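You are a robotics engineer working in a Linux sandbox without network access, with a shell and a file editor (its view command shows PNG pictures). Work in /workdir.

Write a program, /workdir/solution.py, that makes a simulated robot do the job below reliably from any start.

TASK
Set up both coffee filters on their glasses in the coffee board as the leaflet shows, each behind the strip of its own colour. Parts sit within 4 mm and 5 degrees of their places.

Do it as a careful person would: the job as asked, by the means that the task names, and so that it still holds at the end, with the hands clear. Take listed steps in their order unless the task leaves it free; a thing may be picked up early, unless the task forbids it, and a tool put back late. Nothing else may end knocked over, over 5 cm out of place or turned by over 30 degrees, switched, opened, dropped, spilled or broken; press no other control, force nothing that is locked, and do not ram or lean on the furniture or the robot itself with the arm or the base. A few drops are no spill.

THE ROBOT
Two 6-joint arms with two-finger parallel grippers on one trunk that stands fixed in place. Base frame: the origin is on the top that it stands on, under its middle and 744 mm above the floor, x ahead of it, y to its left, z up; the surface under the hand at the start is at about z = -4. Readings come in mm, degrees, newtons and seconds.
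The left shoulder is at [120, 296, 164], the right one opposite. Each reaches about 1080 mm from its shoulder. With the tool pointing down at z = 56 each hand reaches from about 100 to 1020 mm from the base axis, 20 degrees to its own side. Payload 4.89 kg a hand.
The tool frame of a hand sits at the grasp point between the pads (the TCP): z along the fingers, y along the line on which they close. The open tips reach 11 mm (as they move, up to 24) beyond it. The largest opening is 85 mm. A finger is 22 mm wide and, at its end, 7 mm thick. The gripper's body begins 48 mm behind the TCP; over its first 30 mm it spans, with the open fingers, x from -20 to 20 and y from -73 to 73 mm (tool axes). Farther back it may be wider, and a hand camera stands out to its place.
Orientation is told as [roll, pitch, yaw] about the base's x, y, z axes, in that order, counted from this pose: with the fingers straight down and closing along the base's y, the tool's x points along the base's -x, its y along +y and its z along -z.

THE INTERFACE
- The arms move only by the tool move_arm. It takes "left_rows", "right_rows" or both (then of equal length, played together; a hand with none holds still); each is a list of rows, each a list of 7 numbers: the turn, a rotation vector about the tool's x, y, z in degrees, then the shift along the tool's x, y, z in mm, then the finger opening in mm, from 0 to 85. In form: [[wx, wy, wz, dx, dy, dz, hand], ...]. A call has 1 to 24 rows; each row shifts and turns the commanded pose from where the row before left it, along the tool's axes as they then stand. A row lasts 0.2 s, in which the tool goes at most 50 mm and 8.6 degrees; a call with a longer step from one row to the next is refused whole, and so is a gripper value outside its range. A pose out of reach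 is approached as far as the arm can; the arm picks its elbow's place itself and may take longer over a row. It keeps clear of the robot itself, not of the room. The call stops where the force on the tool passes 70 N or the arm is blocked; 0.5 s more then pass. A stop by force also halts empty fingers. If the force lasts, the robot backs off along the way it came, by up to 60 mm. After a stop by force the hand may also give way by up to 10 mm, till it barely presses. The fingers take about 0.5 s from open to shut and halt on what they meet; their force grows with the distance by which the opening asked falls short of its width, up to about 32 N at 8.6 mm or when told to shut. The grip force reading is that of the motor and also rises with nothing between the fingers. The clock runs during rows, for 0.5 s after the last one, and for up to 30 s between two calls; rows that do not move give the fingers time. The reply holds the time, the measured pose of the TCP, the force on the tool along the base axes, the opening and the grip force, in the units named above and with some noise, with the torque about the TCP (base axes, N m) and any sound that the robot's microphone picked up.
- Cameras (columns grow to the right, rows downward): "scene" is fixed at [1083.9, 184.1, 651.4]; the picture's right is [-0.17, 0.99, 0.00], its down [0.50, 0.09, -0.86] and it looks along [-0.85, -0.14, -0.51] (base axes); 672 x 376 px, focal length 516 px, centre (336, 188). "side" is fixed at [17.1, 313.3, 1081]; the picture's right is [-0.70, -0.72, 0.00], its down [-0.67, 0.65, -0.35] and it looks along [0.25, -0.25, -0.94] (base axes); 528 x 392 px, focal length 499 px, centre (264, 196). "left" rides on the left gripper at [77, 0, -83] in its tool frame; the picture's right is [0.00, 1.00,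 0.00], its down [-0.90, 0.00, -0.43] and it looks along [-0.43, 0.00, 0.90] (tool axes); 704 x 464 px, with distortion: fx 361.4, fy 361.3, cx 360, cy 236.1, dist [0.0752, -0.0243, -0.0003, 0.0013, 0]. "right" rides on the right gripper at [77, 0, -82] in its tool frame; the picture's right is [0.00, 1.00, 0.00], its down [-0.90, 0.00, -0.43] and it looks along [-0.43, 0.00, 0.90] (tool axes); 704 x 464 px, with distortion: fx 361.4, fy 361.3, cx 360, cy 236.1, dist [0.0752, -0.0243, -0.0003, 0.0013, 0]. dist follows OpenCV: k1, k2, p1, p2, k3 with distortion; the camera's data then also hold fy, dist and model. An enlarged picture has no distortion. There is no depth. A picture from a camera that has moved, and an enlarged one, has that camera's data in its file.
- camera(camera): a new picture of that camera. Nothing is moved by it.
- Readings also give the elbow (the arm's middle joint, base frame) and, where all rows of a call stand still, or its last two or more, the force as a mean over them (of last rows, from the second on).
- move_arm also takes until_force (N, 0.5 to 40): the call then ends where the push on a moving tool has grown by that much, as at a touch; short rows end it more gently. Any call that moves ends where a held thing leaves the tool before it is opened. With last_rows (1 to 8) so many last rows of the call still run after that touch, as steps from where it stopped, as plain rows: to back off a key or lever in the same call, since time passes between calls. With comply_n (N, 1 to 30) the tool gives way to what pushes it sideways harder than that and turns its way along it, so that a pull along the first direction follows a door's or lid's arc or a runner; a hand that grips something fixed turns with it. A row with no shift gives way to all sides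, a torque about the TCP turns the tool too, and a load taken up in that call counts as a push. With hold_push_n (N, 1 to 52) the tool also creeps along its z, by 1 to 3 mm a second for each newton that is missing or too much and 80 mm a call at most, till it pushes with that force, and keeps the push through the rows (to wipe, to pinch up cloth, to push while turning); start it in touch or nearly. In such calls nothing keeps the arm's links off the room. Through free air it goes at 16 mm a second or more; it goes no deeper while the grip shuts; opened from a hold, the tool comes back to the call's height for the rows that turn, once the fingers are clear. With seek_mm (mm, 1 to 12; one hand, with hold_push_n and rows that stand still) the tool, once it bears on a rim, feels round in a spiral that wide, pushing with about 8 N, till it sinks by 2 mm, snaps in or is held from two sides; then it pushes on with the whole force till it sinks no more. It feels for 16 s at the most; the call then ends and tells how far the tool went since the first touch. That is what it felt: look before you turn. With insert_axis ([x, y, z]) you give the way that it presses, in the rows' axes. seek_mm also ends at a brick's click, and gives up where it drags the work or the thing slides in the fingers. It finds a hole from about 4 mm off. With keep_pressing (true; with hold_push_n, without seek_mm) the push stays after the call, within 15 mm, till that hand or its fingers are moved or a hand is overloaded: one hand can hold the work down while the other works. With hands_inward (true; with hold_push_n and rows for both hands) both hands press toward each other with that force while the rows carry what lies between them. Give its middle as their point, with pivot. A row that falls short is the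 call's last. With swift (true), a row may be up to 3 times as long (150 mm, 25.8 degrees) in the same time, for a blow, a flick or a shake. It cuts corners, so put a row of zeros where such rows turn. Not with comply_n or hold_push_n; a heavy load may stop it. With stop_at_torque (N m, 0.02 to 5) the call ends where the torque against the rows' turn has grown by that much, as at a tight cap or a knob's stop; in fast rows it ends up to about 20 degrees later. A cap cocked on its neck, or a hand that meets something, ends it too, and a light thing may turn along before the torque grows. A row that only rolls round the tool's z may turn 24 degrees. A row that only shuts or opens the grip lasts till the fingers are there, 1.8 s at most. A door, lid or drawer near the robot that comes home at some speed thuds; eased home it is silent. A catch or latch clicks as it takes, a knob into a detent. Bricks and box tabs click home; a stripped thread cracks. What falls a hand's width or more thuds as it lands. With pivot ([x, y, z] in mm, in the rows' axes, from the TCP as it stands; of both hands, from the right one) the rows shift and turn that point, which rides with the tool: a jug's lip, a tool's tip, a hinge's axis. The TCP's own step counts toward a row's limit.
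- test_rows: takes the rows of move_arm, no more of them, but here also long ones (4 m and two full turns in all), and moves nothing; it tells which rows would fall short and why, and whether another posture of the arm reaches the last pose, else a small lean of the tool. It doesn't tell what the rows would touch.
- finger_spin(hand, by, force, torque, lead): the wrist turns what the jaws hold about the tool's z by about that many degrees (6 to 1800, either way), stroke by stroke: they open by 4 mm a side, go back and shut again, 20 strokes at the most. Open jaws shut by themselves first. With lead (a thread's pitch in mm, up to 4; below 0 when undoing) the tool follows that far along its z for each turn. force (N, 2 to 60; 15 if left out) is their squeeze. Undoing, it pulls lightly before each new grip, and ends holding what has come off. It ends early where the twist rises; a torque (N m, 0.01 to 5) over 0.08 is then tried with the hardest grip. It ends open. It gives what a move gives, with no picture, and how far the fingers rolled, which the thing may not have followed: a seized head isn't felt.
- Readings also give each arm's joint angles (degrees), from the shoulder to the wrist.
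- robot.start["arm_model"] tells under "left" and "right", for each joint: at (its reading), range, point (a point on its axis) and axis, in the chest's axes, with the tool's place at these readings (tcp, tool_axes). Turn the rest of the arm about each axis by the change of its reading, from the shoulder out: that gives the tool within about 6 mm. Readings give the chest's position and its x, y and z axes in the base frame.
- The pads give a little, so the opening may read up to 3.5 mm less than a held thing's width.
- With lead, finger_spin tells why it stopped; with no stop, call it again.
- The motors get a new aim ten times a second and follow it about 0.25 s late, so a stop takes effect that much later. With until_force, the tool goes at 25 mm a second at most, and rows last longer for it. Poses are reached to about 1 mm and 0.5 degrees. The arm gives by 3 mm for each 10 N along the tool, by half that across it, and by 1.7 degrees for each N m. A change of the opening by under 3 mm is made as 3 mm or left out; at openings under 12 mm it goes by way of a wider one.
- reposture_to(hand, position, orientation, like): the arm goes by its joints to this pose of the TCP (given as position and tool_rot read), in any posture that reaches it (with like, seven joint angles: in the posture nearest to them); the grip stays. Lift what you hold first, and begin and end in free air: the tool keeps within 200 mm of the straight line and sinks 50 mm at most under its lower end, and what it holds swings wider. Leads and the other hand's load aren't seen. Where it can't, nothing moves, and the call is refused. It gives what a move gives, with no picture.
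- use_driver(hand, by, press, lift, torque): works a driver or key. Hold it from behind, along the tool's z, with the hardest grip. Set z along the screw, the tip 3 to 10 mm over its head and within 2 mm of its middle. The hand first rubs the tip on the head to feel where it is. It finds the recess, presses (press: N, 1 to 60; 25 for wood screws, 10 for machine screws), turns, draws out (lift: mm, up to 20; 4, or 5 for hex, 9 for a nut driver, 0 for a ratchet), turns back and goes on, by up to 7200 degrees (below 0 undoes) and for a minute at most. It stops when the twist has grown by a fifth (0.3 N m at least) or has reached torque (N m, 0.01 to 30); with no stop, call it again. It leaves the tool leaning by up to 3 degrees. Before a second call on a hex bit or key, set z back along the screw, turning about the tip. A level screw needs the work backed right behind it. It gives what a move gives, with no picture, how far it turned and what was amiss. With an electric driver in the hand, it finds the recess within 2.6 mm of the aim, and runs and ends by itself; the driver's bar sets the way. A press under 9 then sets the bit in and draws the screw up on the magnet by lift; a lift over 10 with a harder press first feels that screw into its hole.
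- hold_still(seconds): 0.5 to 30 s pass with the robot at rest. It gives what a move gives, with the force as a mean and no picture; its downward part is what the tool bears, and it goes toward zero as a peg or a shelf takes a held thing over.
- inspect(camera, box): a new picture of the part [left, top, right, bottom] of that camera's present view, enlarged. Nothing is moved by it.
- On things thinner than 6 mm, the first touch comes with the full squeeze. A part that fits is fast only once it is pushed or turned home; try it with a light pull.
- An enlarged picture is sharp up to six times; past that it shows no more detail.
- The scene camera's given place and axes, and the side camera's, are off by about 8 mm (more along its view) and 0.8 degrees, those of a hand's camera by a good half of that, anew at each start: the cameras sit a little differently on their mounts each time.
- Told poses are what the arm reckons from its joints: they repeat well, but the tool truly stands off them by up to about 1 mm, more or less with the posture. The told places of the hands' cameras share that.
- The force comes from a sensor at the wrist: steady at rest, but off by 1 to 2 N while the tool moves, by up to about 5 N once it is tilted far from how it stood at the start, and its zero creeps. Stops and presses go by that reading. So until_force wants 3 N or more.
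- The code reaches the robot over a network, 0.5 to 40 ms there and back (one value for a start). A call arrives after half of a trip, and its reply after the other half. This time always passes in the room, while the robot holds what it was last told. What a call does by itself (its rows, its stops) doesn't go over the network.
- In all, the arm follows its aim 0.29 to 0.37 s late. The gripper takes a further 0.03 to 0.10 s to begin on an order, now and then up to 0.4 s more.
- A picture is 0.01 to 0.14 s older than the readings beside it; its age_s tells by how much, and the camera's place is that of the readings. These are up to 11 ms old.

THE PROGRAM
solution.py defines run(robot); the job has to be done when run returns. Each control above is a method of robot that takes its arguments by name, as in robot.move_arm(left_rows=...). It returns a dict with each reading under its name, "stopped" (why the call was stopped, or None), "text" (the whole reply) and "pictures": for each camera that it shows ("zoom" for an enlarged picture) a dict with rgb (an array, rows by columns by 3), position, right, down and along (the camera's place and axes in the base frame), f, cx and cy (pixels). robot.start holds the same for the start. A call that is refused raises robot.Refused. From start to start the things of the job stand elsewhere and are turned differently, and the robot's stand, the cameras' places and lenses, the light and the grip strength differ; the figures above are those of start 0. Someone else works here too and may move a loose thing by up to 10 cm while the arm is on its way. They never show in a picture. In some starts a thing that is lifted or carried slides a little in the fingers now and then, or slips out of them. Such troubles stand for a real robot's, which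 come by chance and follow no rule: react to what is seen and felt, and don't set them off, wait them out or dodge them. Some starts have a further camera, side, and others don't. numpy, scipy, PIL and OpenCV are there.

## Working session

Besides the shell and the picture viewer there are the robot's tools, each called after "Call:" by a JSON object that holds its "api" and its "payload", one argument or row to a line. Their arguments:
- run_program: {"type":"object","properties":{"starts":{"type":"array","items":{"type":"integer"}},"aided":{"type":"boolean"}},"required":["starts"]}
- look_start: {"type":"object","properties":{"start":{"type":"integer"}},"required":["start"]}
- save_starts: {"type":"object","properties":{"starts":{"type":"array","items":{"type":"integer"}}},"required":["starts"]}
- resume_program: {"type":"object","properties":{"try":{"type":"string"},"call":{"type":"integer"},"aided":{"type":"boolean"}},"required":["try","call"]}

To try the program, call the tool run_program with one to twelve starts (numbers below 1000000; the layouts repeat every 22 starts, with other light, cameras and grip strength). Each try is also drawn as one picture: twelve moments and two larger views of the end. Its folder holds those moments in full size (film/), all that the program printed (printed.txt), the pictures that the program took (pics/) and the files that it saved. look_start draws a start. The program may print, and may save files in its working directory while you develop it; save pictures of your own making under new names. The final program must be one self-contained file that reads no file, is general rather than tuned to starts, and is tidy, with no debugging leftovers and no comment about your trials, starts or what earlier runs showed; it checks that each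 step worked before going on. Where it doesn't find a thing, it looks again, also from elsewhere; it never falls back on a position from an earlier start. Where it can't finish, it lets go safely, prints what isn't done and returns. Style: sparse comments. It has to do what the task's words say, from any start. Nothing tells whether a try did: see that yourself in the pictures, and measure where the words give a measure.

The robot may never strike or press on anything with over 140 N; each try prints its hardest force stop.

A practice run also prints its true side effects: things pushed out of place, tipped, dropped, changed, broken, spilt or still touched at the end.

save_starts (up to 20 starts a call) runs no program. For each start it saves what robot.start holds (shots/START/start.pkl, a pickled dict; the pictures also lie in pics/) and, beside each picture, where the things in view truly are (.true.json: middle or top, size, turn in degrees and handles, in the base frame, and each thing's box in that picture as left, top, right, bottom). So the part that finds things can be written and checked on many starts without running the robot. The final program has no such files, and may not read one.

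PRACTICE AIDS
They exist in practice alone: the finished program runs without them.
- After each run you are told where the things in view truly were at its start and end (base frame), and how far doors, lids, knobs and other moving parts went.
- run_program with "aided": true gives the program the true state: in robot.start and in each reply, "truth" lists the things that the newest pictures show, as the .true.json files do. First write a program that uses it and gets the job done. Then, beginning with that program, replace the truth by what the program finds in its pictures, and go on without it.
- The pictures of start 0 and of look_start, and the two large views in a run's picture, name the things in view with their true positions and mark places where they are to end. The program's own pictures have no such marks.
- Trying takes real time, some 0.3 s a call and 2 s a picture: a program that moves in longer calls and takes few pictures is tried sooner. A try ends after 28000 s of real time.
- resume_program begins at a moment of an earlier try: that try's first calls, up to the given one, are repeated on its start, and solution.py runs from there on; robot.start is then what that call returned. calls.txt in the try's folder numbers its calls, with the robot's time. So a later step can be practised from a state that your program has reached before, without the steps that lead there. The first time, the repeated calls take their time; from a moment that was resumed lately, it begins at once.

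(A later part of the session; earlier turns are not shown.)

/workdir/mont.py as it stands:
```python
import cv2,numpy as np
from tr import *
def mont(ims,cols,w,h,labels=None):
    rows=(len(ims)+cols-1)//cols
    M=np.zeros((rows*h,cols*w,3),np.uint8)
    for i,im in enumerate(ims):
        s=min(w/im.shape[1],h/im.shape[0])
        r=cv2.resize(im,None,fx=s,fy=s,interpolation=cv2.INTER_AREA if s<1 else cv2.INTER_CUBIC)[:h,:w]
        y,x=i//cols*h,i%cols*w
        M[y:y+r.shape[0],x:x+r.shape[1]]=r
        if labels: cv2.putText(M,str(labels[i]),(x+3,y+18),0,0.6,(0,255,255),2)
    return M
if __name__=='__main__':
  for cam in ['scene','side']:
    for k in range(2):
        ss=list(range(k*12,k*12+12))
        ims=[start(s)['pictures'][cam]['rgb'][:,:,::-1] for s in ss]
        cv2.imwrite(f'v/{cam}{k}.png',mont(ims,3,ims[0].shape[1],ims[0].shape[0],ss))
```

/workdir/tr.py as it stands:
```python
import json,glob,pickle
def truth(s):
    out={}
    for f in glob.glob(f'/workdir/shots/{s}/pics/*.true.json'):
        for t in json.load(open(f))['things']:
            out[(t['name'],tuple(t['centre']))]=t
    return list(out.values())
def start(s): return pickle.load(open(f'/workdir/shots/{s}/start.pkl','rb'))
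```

View /workdir/v/scene0.png

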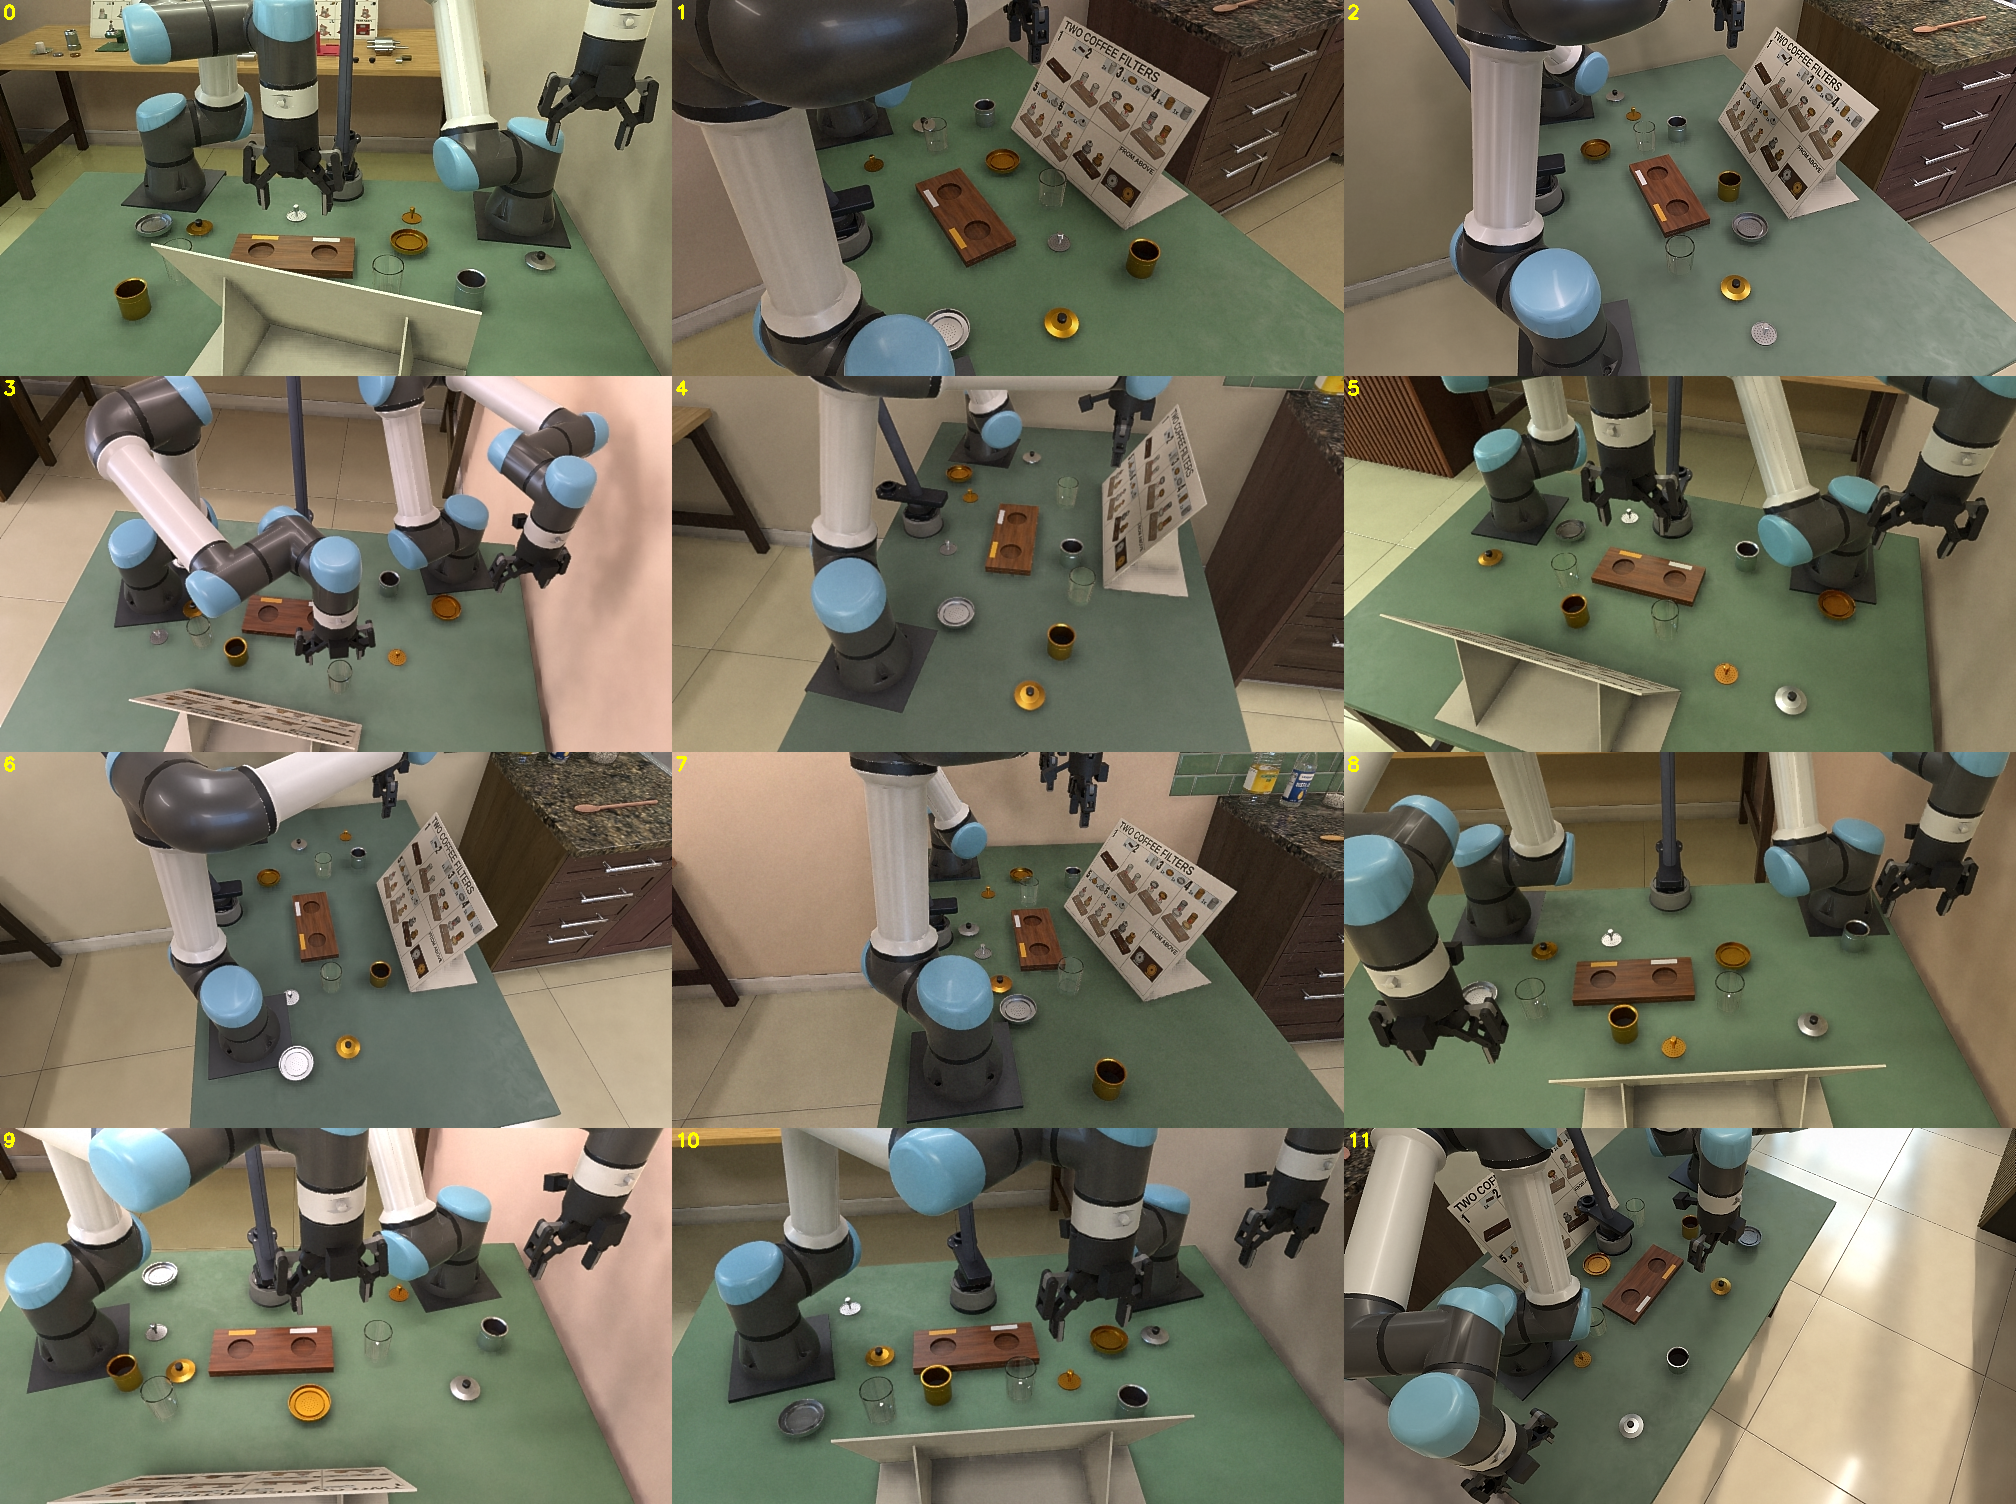

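View /workdir/v/scene1.png

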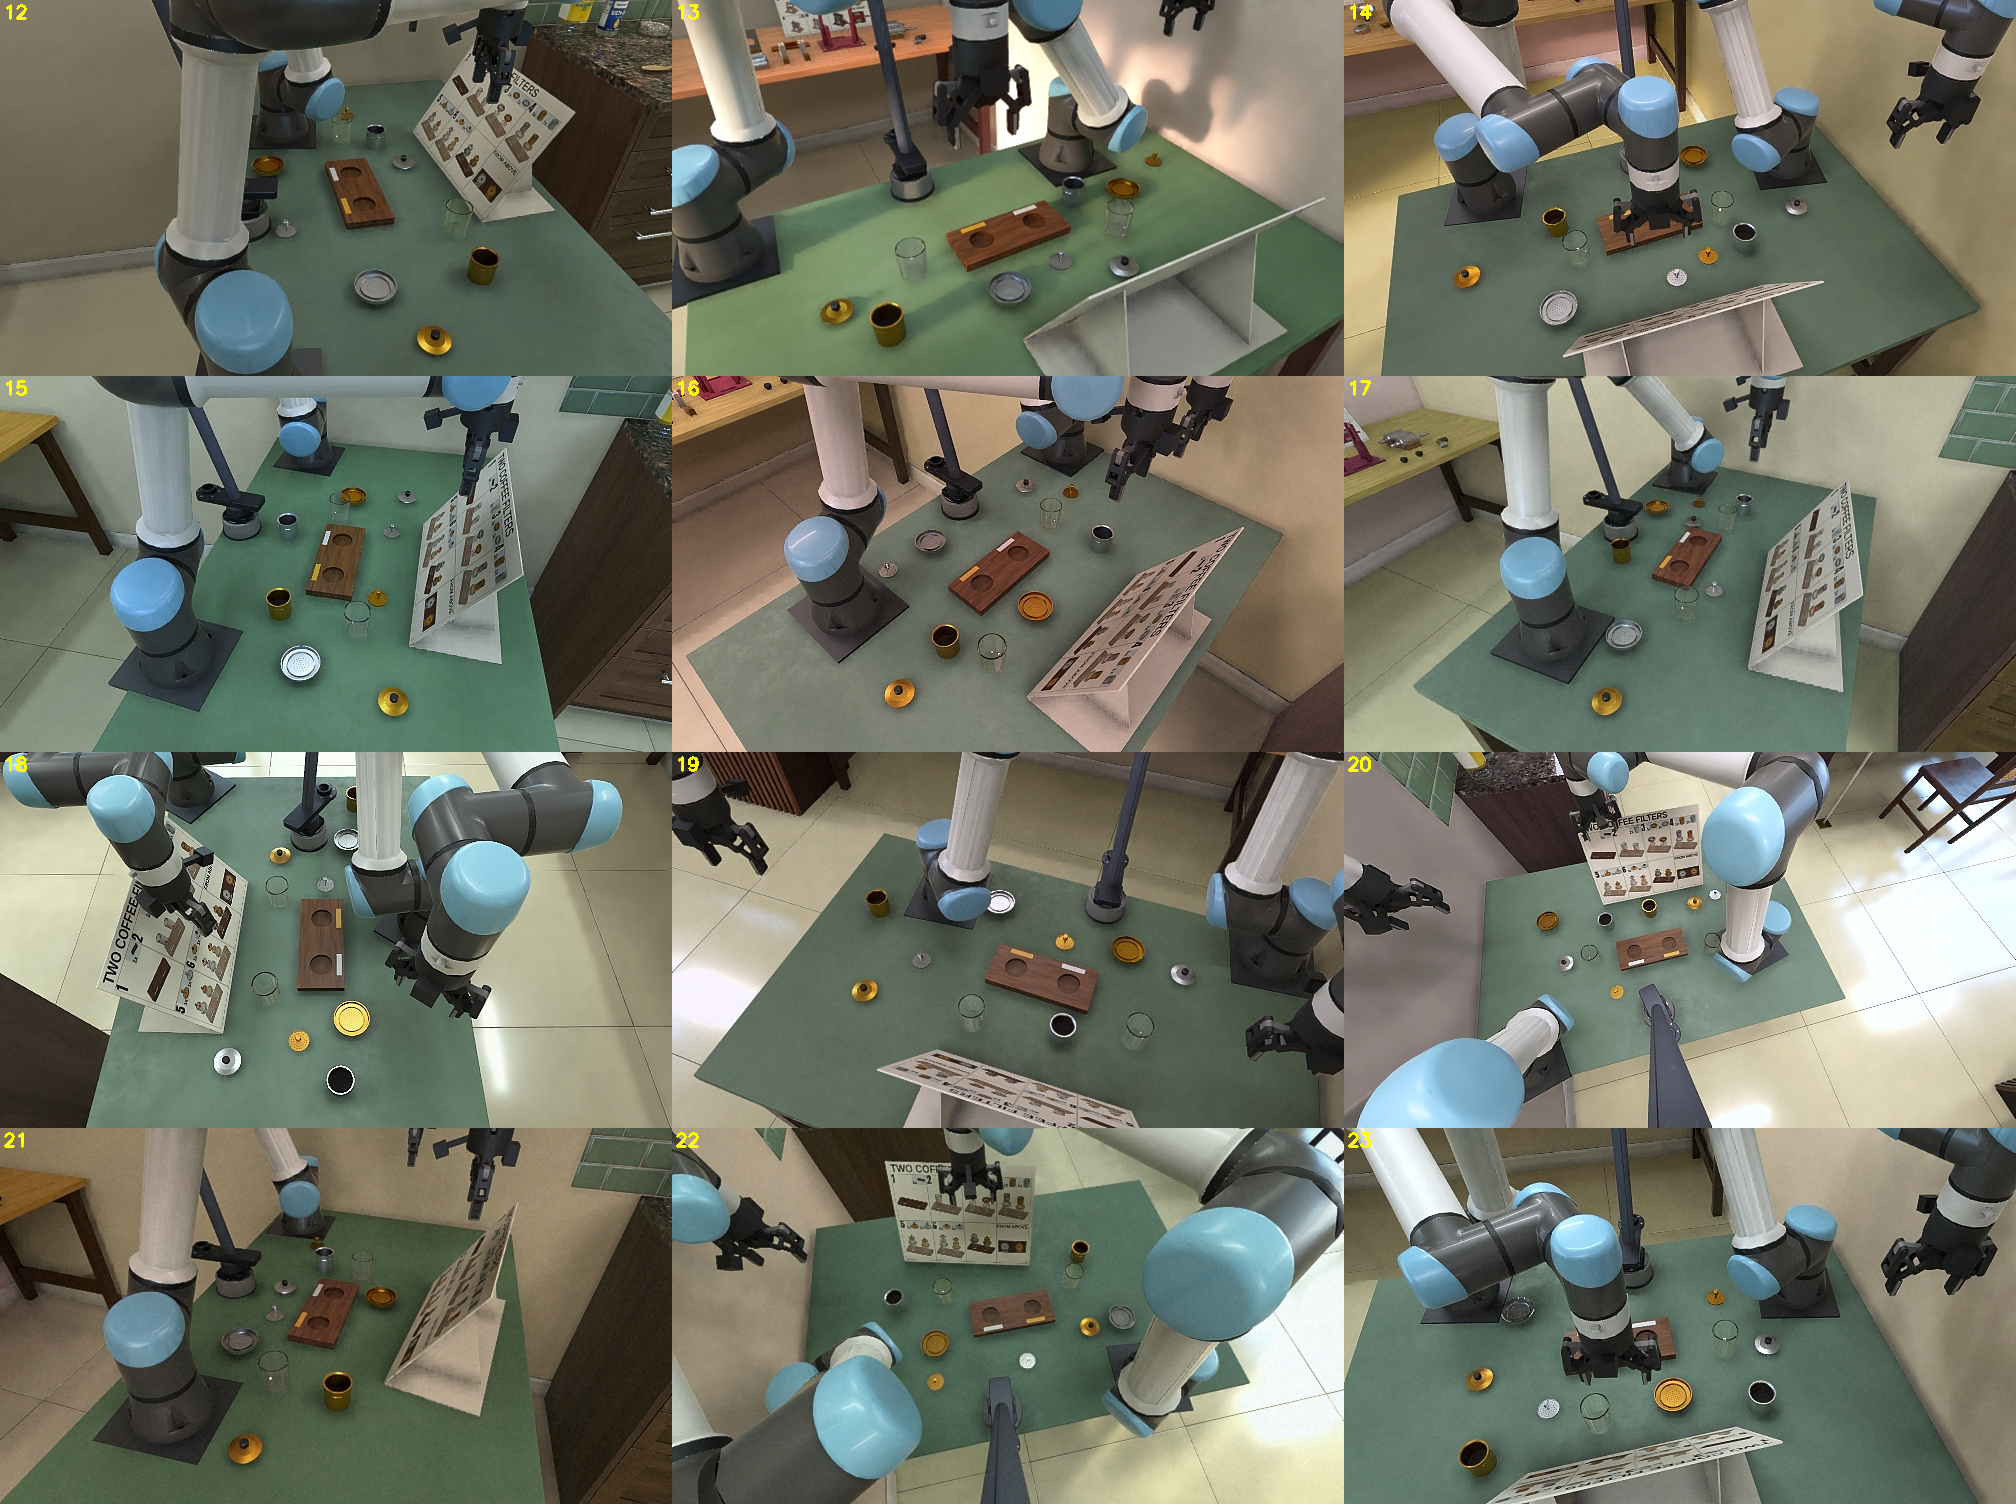

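View /workdir/v/side0.png

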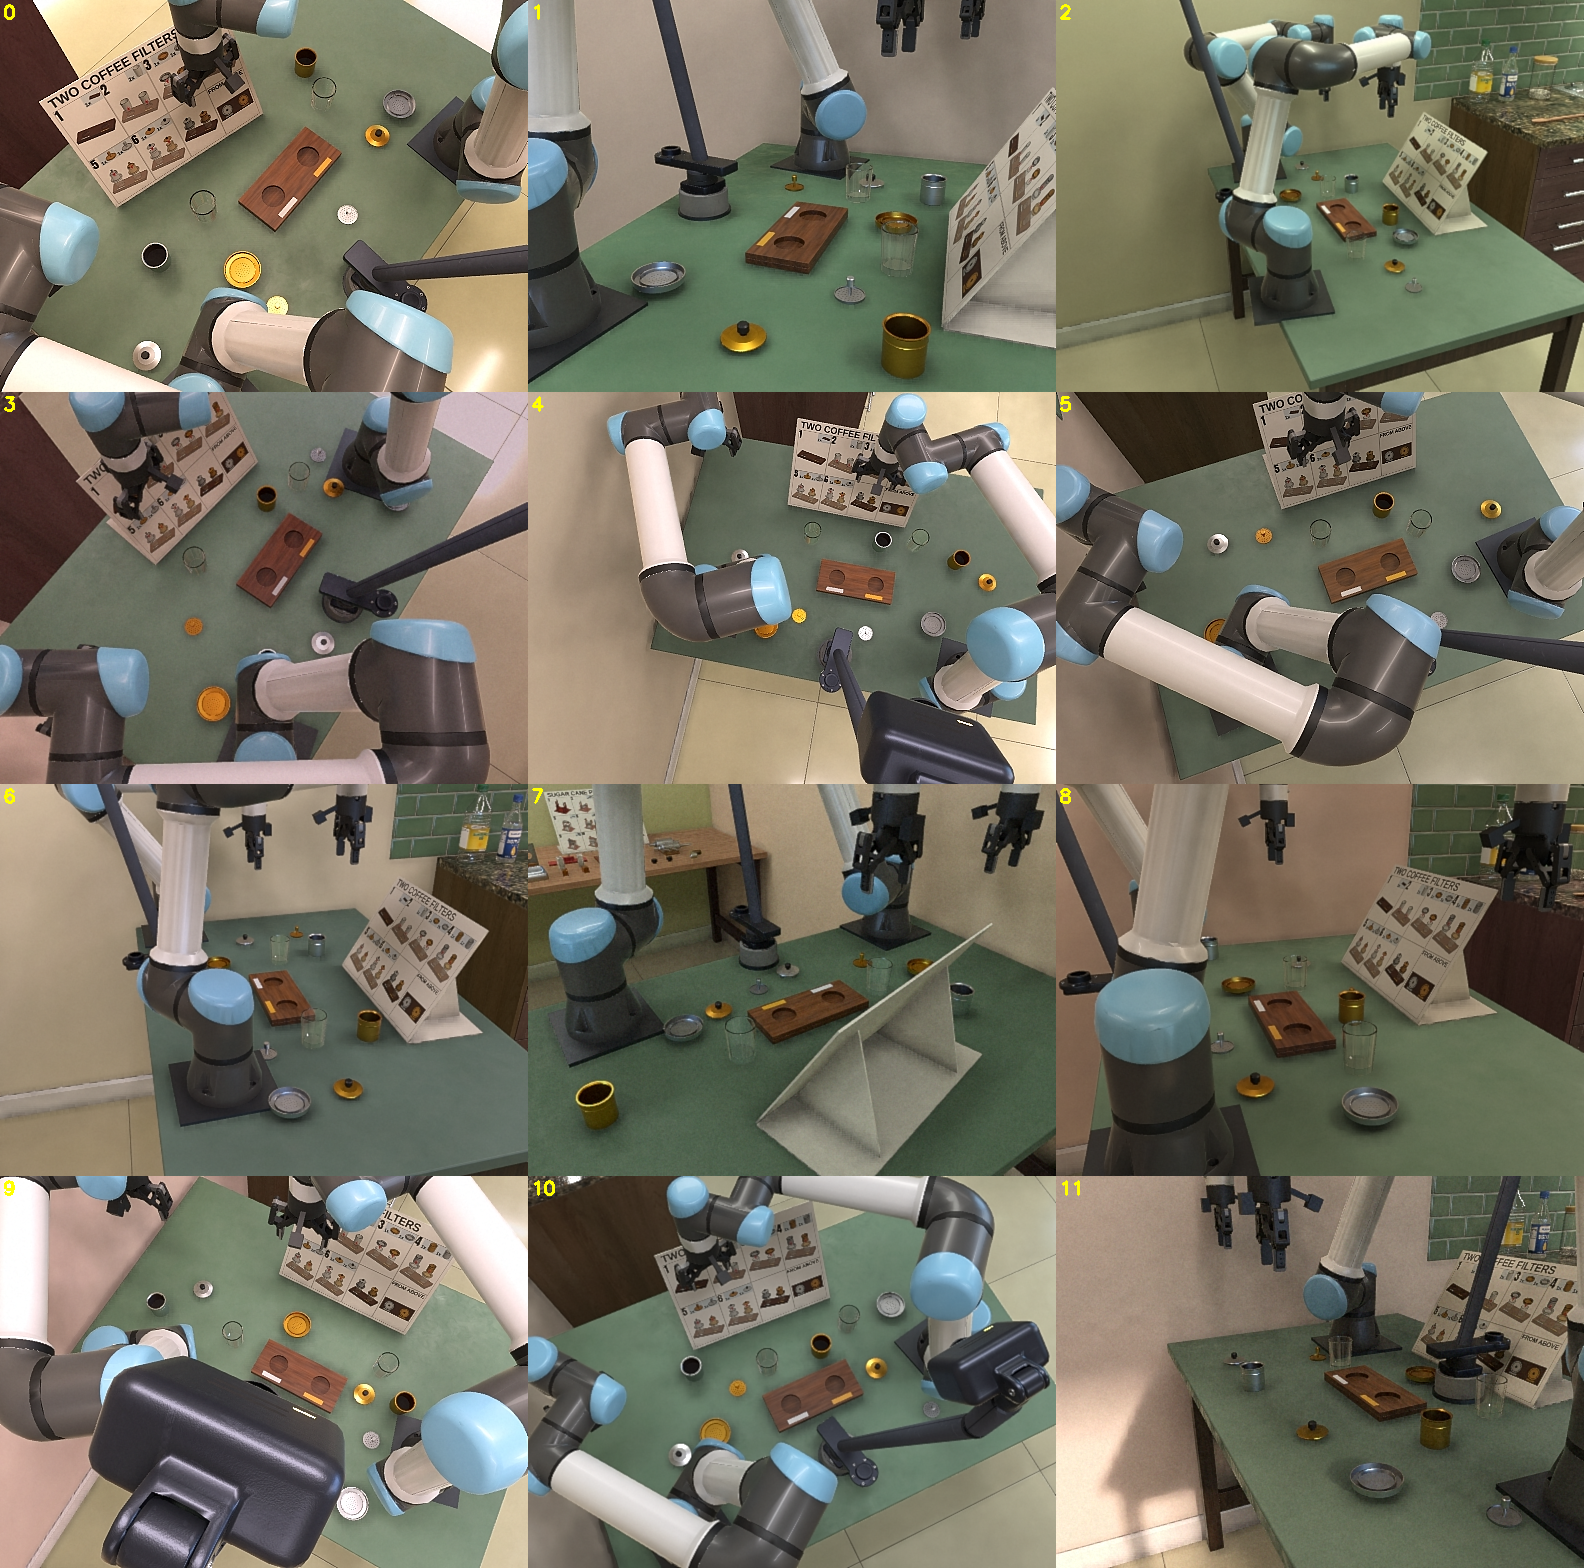

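View /workdir/v/side1.png

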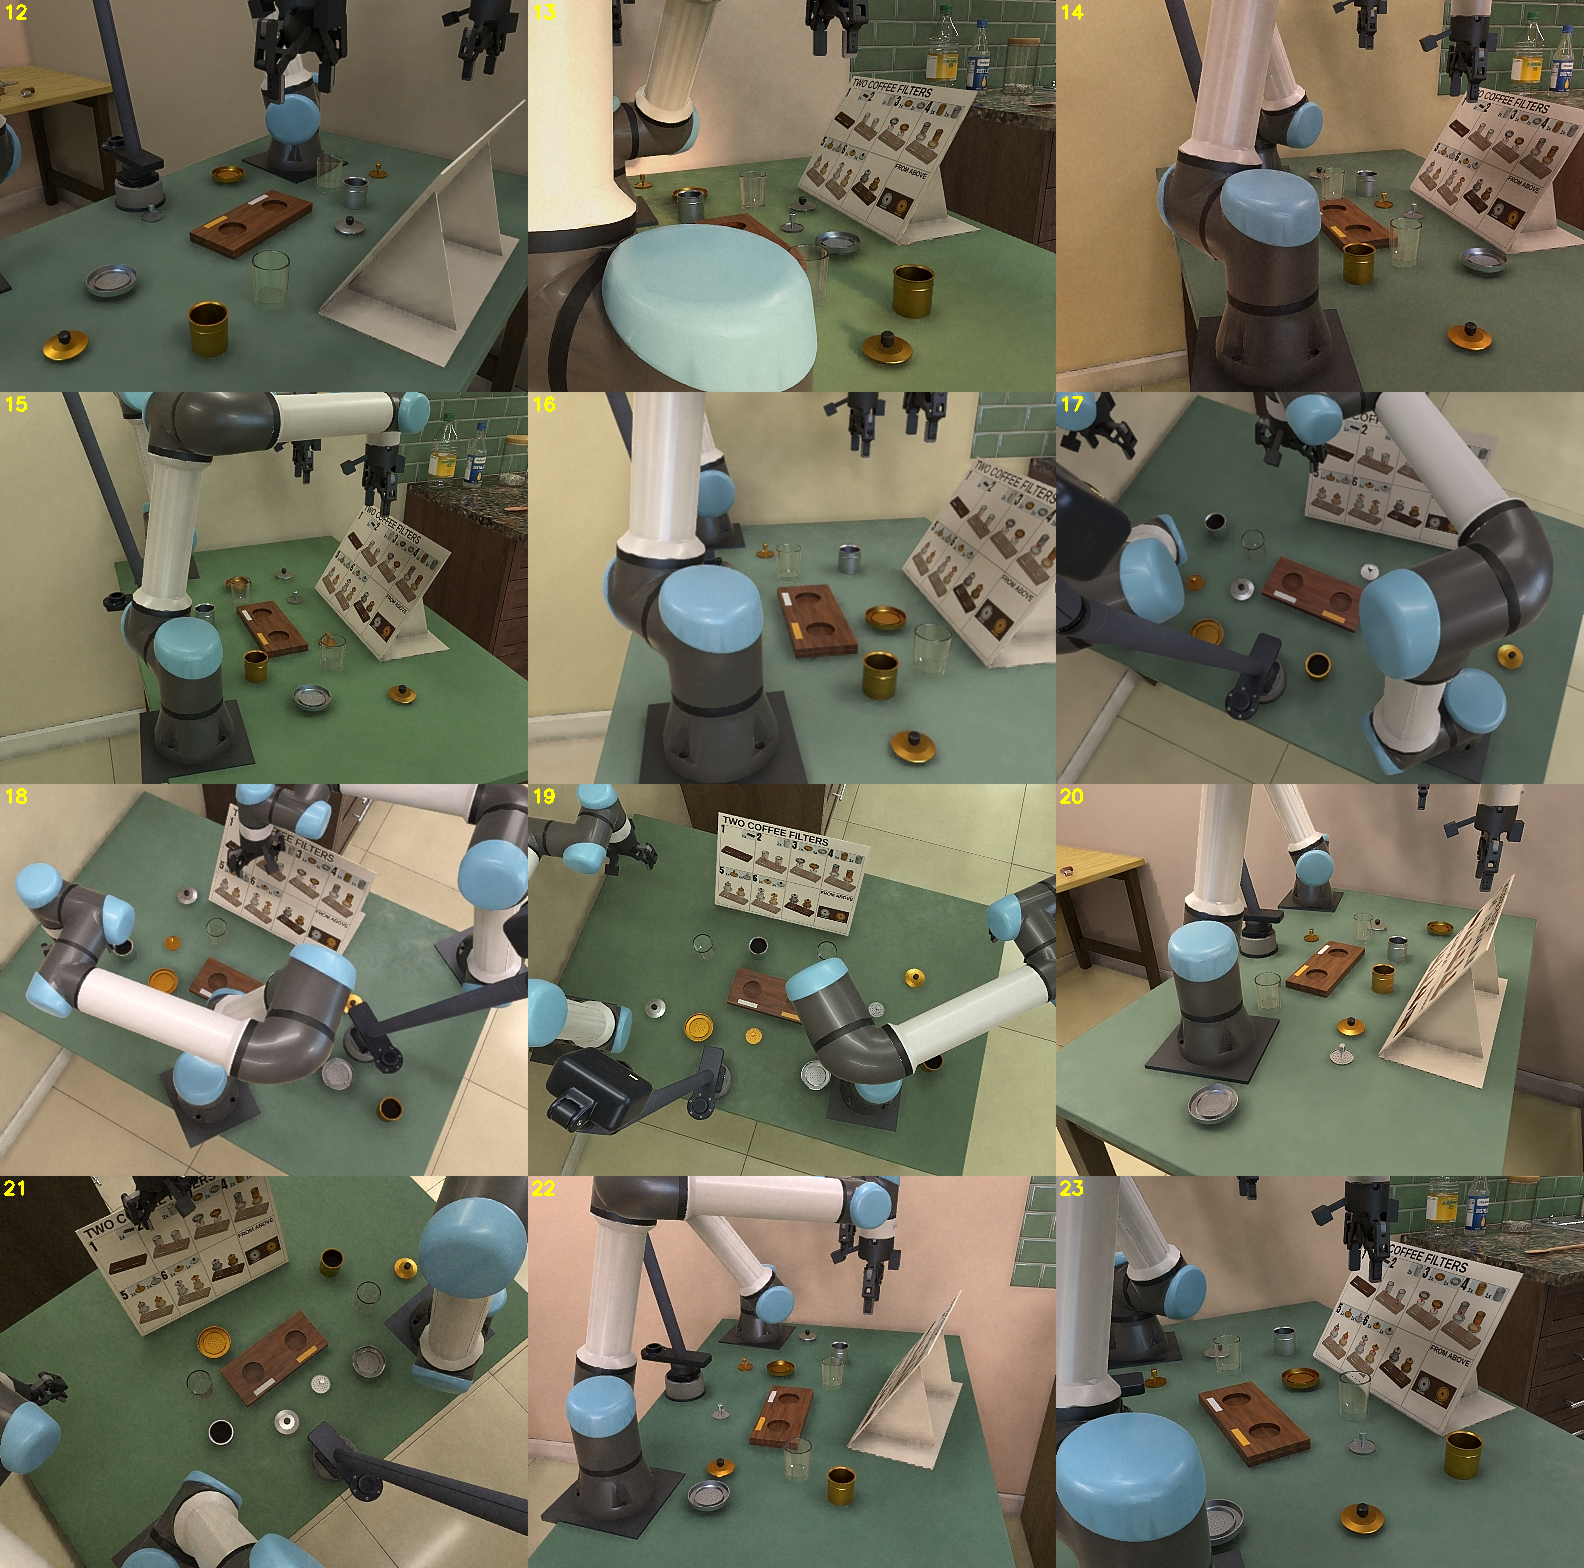

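```bash
cd /workdir; cat > solution.py <<'E'
import numpy as np, cv2, time
def run(robot):
    s=robot.start
    print(s.keys())
    print(s.get('truth'))
    def proj(p,X):
        d=np.array(X)-p['position']; z=d@p['along']
        return p['cx']+p['f']*(d@p['right'])/z,p['cy']+p['f']*(d@p['down'])/z,z
    tr=s['truth']
    tr=tr['things'] if isinstance(tr,dict) else tr
    for cam in ['side']:
        p=s['pictures'][cam]
        for i,t in enumerate(tr):
            u,v,z=proj(p,t['centre'])
            r=max(t['size'])*0.65*p['f']/z
            H,W=p['rgb'].shape[:2]
            box=[max(0,int(u-r)),max(0,int(v-r*0.8)),min(W,int(u+r)),min(H,int(v+r*0.8))]
            try:
                o=robot.inspect(camera=cam,box=box)
            except robot.Refused as e:
                print('ref',e); continue
            q=o['pictures']['zoom']
            print(t['name'],box,{k:(v.shape if k=='rgb' else v) for k,v in q.items()},o['time'] if 'time' in o else None, list(o.keys()))
    print(o['text'])
E
```

```text
(no output)
```

Call:
{"api": "run_program", "payload": {
  "starts": [19,12],
  "aided": true
}}

```text
start 19: the program ran to its end; ended at 0 s after 11 calls; force stops 0; side effects: none; picture: runs/003_start19/film.png
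truly, at the start (base frame, mm): coffee glass middle [366.0, 108.0, 34.0], turned 123.0 degrees; silver filter plate middle [64.0, -276.0, 7.0], turned 101.0 degrees; silver filter chamber middle [396.0, -48.0, 24.0], turned -35.0 degrees; silver filter press middle [284.0, -417.0, 13.0], turned -149.0 degrees; silver filter lid middle [169.0, 210.0, 10.0], turned -82.0 degrees; coffee glass middle [410.0, -246.0, 34.0], turned -97.0 degrees; gold filter plate middle [135.0, 72.0, 7.0], turned 47.0 degrees; gold filter chamber middle [158.0, -581.0, 24.0], turned -138.0 degrees; gold filter press middle [143.0, -84.0, 13.0], turned -67.0 degrees; gold filter lid middle [400.0, -515.0, 10.0], turned -123.0 degrees; coffee filter leaflet middle [606.0, -98.0, 130.0], turned -94.0 degrees
truly, at the end (base frame, mm): coffee glass middle [366.0, 108.0, 34.0], turned 123.0 degrees; silver filter plate middle [64.0, -276.0, 7.0], turned 101.0 degrees; silver filter chamber middle [396.0, -48.0, 24.0], turned -35.0 degrees; silver filter press middle [284.0, -417.0, 13.0], turned -149.0 degrees; silver filter lid middle [169.0, 210.0, 10.0], turned -82.0 degrees; coffee glass middle [410.0, -246.0, 34.0], turned -97.0 degrees; gold filter plate middle [135.0, 72.0, 7.0], turned 47.0 degrees; gold filter chamber middle [158.0, -581.0, 24.0], turned -138.0 degrees; gold filter press middle [143.0, -84.0, 13.0], turned -67.0 degrees; gold filter lid middle [400.0, -515.0, 10.0], turned -123.0 degrees; coffee filter leaflet middle [606.0, -98.0, 130.0], turned -94.0 degrees
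one ['stopped', 'text', '16.00 times; it has an f, cx and cy of its own', 'truth', 'pictures']
coffee glass [286, 158, 319, 185] {'position': array([-159.7, -238.5, 1508.5]), 'right': array([ 0.1858, -0.9826,  0.    ]), 'down': array([-0.9335, -0.1765, -0.3121]), 'along': array([ 0.3066,  0.058 , -0.9501]), 'f': 7818.3, 'cx': -295.0, 'cy': 551.7, 'age_s': 0.078, 'rgb': (392, 528, 3)} None ['stopped', 'text', '14.52 times; it has an f, cx and cy of its own', 'truth', 'pictures']
gold filter plate [157, 230, 194, 259] {'position': array([-159.7, -238.5, 1508.5]), 'right': array([ 0.1858, -0.9826,  0.    ]), 'down': array([-0.9335, -0.1765, -0.3121]), 'along': array([ 0.3066,  0.058 , -0.9501]), 'f': 7279.1, 'cx': 1460.3, 'cy': -459.6, 'age_s': 0.098, 'rgb': (392, 528, 3)} None ['stopped', 'text', '13.52 times; it has an f, cx and cy of its own', 'truth', 'pictures']
gold filter chamber [394, 267, 420, 288] {'position': array([-159.7, -238.5, 1508.5]), 'right': array([ 0.1858, -0.9826,  0.    ]), 'down': array([-0.9335, -0.1765, -0.3121]), 'along': array([ 0.3066,  0.058 , -0.9501]), 'f': 8616.1, 'cx': -2024.0, 'cy': -1108.0, 'age_s': 0.075, 'rgb': (392, 528, 3)} None ['stopped', 'text', '16.00 times; it has an f, cx and cy of its own', 'truth', 'pictures']
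gold filter press [219, 243, 240, 259] {'position': array([-159.7, -238.5, 1508.5]), 'right': array([ 0.1858, -0.9826,  0.    ]), 'down': array([-0.9335, -0.1765, -0.3121]), 'along': array([ 0.3066,  0.058 , -0.9501]), 'f': 8616.1, 'cx': 816.0, 'cy': -684.0, 'age_s': 0.085, 'rgb': (392, 528, 3)} None ['stopped', 'text', '16.00 times; it has an f, cx and cy of its own', 'truth', 'pictures']
gold filter lid [379, 183, 405, 204] {'position': array([-159.7, -238.5, 1508.5]), 'right': array([ 0.1858, -0.9826,  0.    ]), 'down': array([-0.9335, -0.1765, -0.3121]), 'along': array([ 0.3066,  0.058 , -0.9501]), 'f': 8616.1, 'cx': -1784.0, 'cy': 236.0, 'age_s': 0.095, 'rgb': (392, 528, 3)} None ['stopped', 'text', '16.00 times; it has an f, cx and cy of its own', 'truth', 'pictures']
coffee filter leaflet [170, 12, 360, 164] {'position': array([-159.7, -238.5, 1508.5]), 'right': array([ 0.1858, -0.9826,  0.    ]), 'down': array([-0.9335, -0.1765, -0.3121]), 'along': array([ 0.3066,  0.058 , -0.9501]), 'f': 1388.8, 'cx': 261.4, 'cy': 474.5, 'age_s': 0.105, 'rgb': (392, 528, 3)} None ['stopped', 'text', '2.58 times; it has an f, cx and cy of its own', 'truth', 'pictures']
2.58 times; it has an f, cx and cy of its own

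start 12: the program ran to its end; ended at 0 s after 12 calls; force stops 0; side effects: none; picture: runs/003_start12/film.png
truly, at the start (base frame, mm): coffee glass middle [230.0, 358.0, 32.0], turned -97.0 degrees; silver filter plate middle [264.0, -199.0, 5.0], turned 40.0 degrees; silver filter chamber middle [324.0, 337.0, 22.0], turned -91.0 degrees; silver filter press middle [88.0, -22.0, 10.0], turned -74.0 degrees; silver filter lid middle [390.0, 242.0, 8.0], turned 117.0 degrees; coffee glass middle [459.0, -32.0, 32.0], turned -111.0 degrees; gold filter plate middle [34.0, 218.0, 5.0], turned -115.0 degrees; gold filter chamber middle [479.0, -164.0, 22.0], turned 63.0 degrees; gold filter press middle [256.0, 511.0, 10.0], turned -67.0 degrees; gold filter lid middle [354.0, -314.0, 8.0], turned -155.0 degrees; coffee filter leaflet middle [582.0, 222.0, 127.0], turned -78.0 degrees; coffee board middle [255.0, 111.0, 5.0], turned -80.0 degrees
truly, at the end (base frame, mm): coffee glass middle [230.0, 358.0, 32.0], turned -97.0 degrees; silver filter plate middle [264.0, -199.0, 5.0], turned 40.0 degrees; silver filter chamber middle [324.0, 337.0, 22.0], turned -91.0 degrees; silver filter press middle [88.0, -22.0, 10.0], turned -74.0 degrees; silver filter lid middle [390.0, 242.0, 8.0], turned 117.0 degrees; coffee glass middle [459.0, -32.0, 32.0], turned -111.0 degrees; gold filter plate middle [34.0, 218.0, 5.0], turned -115.0 degrees; gold filter chamber middle [479.0, -164.0, 22.0], turned 63.0 degrees; gold filter press middle [256.0, 511.0, 10.0], turned -67.0 degrees; gold filter lid middle [354.0, -314.0, 8.0], turned -155.0 degrees; coffee filter leaflet middle [582.0, 222.0, 127.0], turned -78.0 degrees; coffee board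 middle [255.0, 111.0, 5.0], turned -80.0 degrees
0.031, 'rgb': (392, 528, 3)} None ['stopped', 'text', '7.69 times; it has an f, cx and cy of its own', 'truth', 'pictures']
gold filter plate [206, 156, 249, 191] {'position': array([ 954. , -490.2,  484.7]), 'right': array([0.668 , 0.7442, 0.    ]), 'down': array([ 0.314 , -0.2819, -0.9066]), 'along': array([-0.6747,  0.6056, -0.422 ]), 'f': 5794.9, 'cx': 672.8, 'cy': 448.0, 'age_s': 0.027, 'rgb': (392, 528, 3)} None ['stopped', 'text', '11.20 times; it has an f, cx and cy of its own', 'truth', 'pictures']
gold filter chamber [183, 304, 235, 346] {'position': array([ 954. , -490.2,  484.7]), 'right': array([0.668 , 0.7442, 0.    ]), 'down': array([ 0.314 , -0.2819, -0.9066]), 'along': array([-0.6747,  0.6056, -0.422 ]), 'f': 4829.1, 'cx': 777.3, 'cy': -1008.0, 'age_s': 0.024, 'rgb': (392, 528, 3)} None ['stopped', 'text', '9.33 times; it has an f, cx and cy of its own', 'truth', 'pictures']
gold filter press [364, 157, 389, 176] {'position': array([ 954. , -490.2,  484.7]), 'right': array([0.668 , 0.7442, 0.    ]), 'down': array([ 0.314 , -0.2819, -0.9066]), 'along': array([-0.6747,  0.6056, -0.422 ]), 'f': 8278.5, 'cx': -1536.0, 'cy': 668.0, 'age_s': 0.04, 'rgb': (392, 528, 3)} None ['stopped', 'text', '16.00 times; it has an f, cx and cy of its own', 'truth', 'pictures']
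gold filter lid [40, 314, 96, 359] {'position': array([ 954. , -490.2,  484.7]), 'right': array([0.668 , 0.7442, 0.    ]), 'down': array([ 0.314 , -0.2819, -0.9066]), 'along': array([-0.6747,  0.6056, -0.422 ]), 'f': 4507.2, 'cx': 1971.4, 'cy': -1027.9, 'age_s': 0.047, 'rgb': (392, 528, 3)} None ['stopped', 'text', '8.71 times; it has an f, cx and cy of its own', 'truth', 'pictures']
coffee filter leaflet [269, 64, 528, 335] {'position': array([ 954. , -490.2,  484.7]), 'right': array([0.668 , 0.7442, 0.    ]), 'down': array([ 0.314 , -0.2819, -0.9066]), 'along': array([-0.6747,  0.6056, -0.422 ]), 'f': 748.4, 'cx': 146.1, 'cy': 190.9, 'age_s': 0.043, 'rgb': (392, 528, 3)} None ['stopped', 'text', '1.45 times; it has an f, cx and cy of its own', 'truth', 'pictures']
coffee board [173, 154, 335, 283] {'position': array([ 954. , -490.2,  484.7]), 'right': array([0.668 , 0.7442, 0.    ]), 'down': array([ 0.314 , -0.2819, -0.9066]), 'along': array([-0.6747,  0.6056, -0.422 ]), 'f': 1572.3, 'cx': 294.4, 'cy': 127.6, 'age_s': 0.05, 'rgb': (392, 528, 3)} None ['stopped', 'text', '3.04 times; it has an f, cx and cy of its own', 'truth', 'pictures']
3.04 times; it has an f, cx and cy of its own
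```

```bash
cd /workdir; ls runs/003_start12 runs/003_start12/*; head -c 3000 runs/003_start12/printed.txt; cat runs/003_start12/calls.txt; python3 -c "
from mont import *
import glob
for s in (12,19):
    fs=sorted(glob.glob(f'runs/003_start{s}/pics/*zoom*.png'))
    cv2.imwrite(f'v/z{s}.png',mont([cv2.imread(f) for f in fs],4,500,372))
"
```

```text
runs/003_start12/calls.txt
runs/003_start12/film.png
runs/003_start12/printed.txt
runs/003_start12/solution.py

runs/003_start12:
calls.txt
film
film.png
pics
printed.txt
solution.py

runs/003_start12/film:
00_0s.png
01_0s.png
02_0s.png
03_0s.png
04_0s.png
05_0s.png
06_0s.png
07_0s.png
08_0s.png
09_0s.png
10_0s.png
11_0s.png

runs/003_start12/pics:
000_left.json
000_left.png
000_right.json
000_right.png
000_scene.json
000_scene.png
000_side.json
000_side.png
001_zoom.json
001_zoom.png
002_zoom.json
002_zoom.png
003_zoom.json
003_zoom.png
004_zoom.json
004_zoom.png
005_zoom.json
005_zoom.png
006_zoom.json
006_zoom.png
007_zoom.json
007_zoom.png
008_zoom.json
008_zoom.png
009_zoom.json
009_zoom.png
010_zoom.json
010_zoom.png
011_zoom.json
011_zoom.png
012_zoom.json
012_zoom.png
dict_keys(['stopped', 'text', 'time', 'left_position', 'left_tool_rot', 'left_wrist_force', 'left_ft_torque', 'left_finger_gap', 'left_finger_force', 'left_joint angles', 'left_elbow', 'right_position', 'right_tool_rot', 'right_wrist_force', 'right_ft_torque', 'right_finger_gap', 'right_finger_force', 'right_joint angles', 'right_elbow', 'chest position', 'chest axes', 'truth', 'pictures', 'arm_model'])
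[{'name': 'coffee glass', 'centre': [230.0, 358.0, 32.0], 'size': [58.0, 58.0, 75.0], 'yaw': -97.0, 'tilt': 0, 'foot_top_z': [-6.0, 69.0]}, {'name': 'silver filter plate', 'centre': [264.0, -199.0, 5.0], 'size': [80.0, 80.0, 21.0], 'yaw': 40.0, 'tilt': 0, 'foot_top_z': [-6.0, 15.0]}, {'name': 'silver filter chamber', 'centre': [324.0, 337.0, 22.0], 'size': [55.0, 55.0, 55.0], 'yaw': -91.0, 'tilt': 0, 'foot_top_z': [-6.0, 49.0]}, {'name': 'silver filter press', 'centre': [88.0, -22.0, 10.0], 'size': [46.0, 46.0, 32.0], 'yaw': -74.0, 'tilt': 0, 'foot_top_z': [-6.0, 26.0]}, {'name': 'silver filter lid', 'centre': [390.0, 242.0, 8.0], 'size': [59.0, 59.0, 27.0], 'yaw': 117.0, 'tilt': 0, 'foot_top_z': [-6.0, 21.0]}, {'name': 'coffee glass', 'centre': [459.0, -32.0, 32.0], 'size': [58.0, 58.0, 75.0], 'yaw': -111.0, 'tilt': 0, 'foot_top_z': [-6.0, 69.0]}, {'name': 'gold filter plate', 'centre': [34.0, 218.0, 5.0], 'size': [80.0, 80.0, 21.0], 'yaw': -115.0, 'tilt': 0, 'foot_top_z': [-6.0, 15.0]}, {'name': 'gold filter chamber', 'centre': [479.0, -164.0, 22.0], 'size': [55.0, 55.0, 55.0], 'yaw': 63.0, 'tilt': 0, 'foot_top_z': [-6.0, 49.0]}, {'name': 'gold filter press', 'centre': [256.0, 511.0, 10.0], 'size': [46.0, 46.0, 32.0], 'yaw': -67.0, 'tilt': 0, 'foot_top_z': [-6.0, 26.0]}, {'name': 'gold filter lid', 'centre': [354.0, -314.0, 8.0], 'size': [59.0, 59.0, 27.0], 'yaw': -155.0, 'tilt': 0, 'foot_top_z': [-6.0, 21.0]}, {'name': 'coffee filter leaflet', 'centre': [582.0, 222.0, 127.0], 'size': [420.0, 193.0, 265.0], 'yaw': -78.0, 'tilt': 0, 'foot_top_z': [-6.0, 260.0]}, {'name': 'coffee board', 'centre': [255.0, 111.0, 5.0], 'size': [250.0, 110.0, 22.0], 'yaw': -80.0, 'tilt': 0, 'foot_top_z': [-6.0, 16.0]}]
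coffee glass [306, 154, 349, 188] {'position': array([ 954. , -490.2,  484.7]), 'right': array([0.668 , 0.7442, 0.    ]), 'down': array([ 0.314 , -0.2819, -0.9066]), 'along': array([-0.6747,  0.6056, -0.422 ]), 'f': 5965.4, 'cx': -468.1, 'cy': 484.2, 'age_s': 0.031, 'rgb': (392, 528, 3)} None ['stopped', 'text', '11.53 times; it has an f, cx and cy of its own', 'truth', 'pictures']
silver filter plate [82, 253, 146, 304] {'position': array([ 954. , -490.2,  484.7]), 'right': array([0.668 , 0.7442, 0.    ]), 'down': array([ 0.314 , -0.2819, -0.9066]), 'along': array([-0.6747,  0.6056, -0.422 ]), 'f': 3976.9, 'cx': 1416.9, 'cy': -438.1, 'age_s': 0.028, 'rgb': (392, 528, 3)} None ['stopped', 'text', '7.69 times; it has an f, cx and cy of its own', 'truth', 'pictures']
silver filter chamber [337, 177, 370, 203] {'position': array([ 954. , -490.2,  484.7])1 0.1 s inspect
2 0.1 s inspect
3 0.1 s inspect
4 0.2 s inspect
5 0.2 s inspect
6 0.2 s inspect
7 0.3 s inspect
8 0.3 s inspect
9 0.4 s inspect
10 0.4 s inspect
11 0.4 s inspect
12 0.5 s inspect
```

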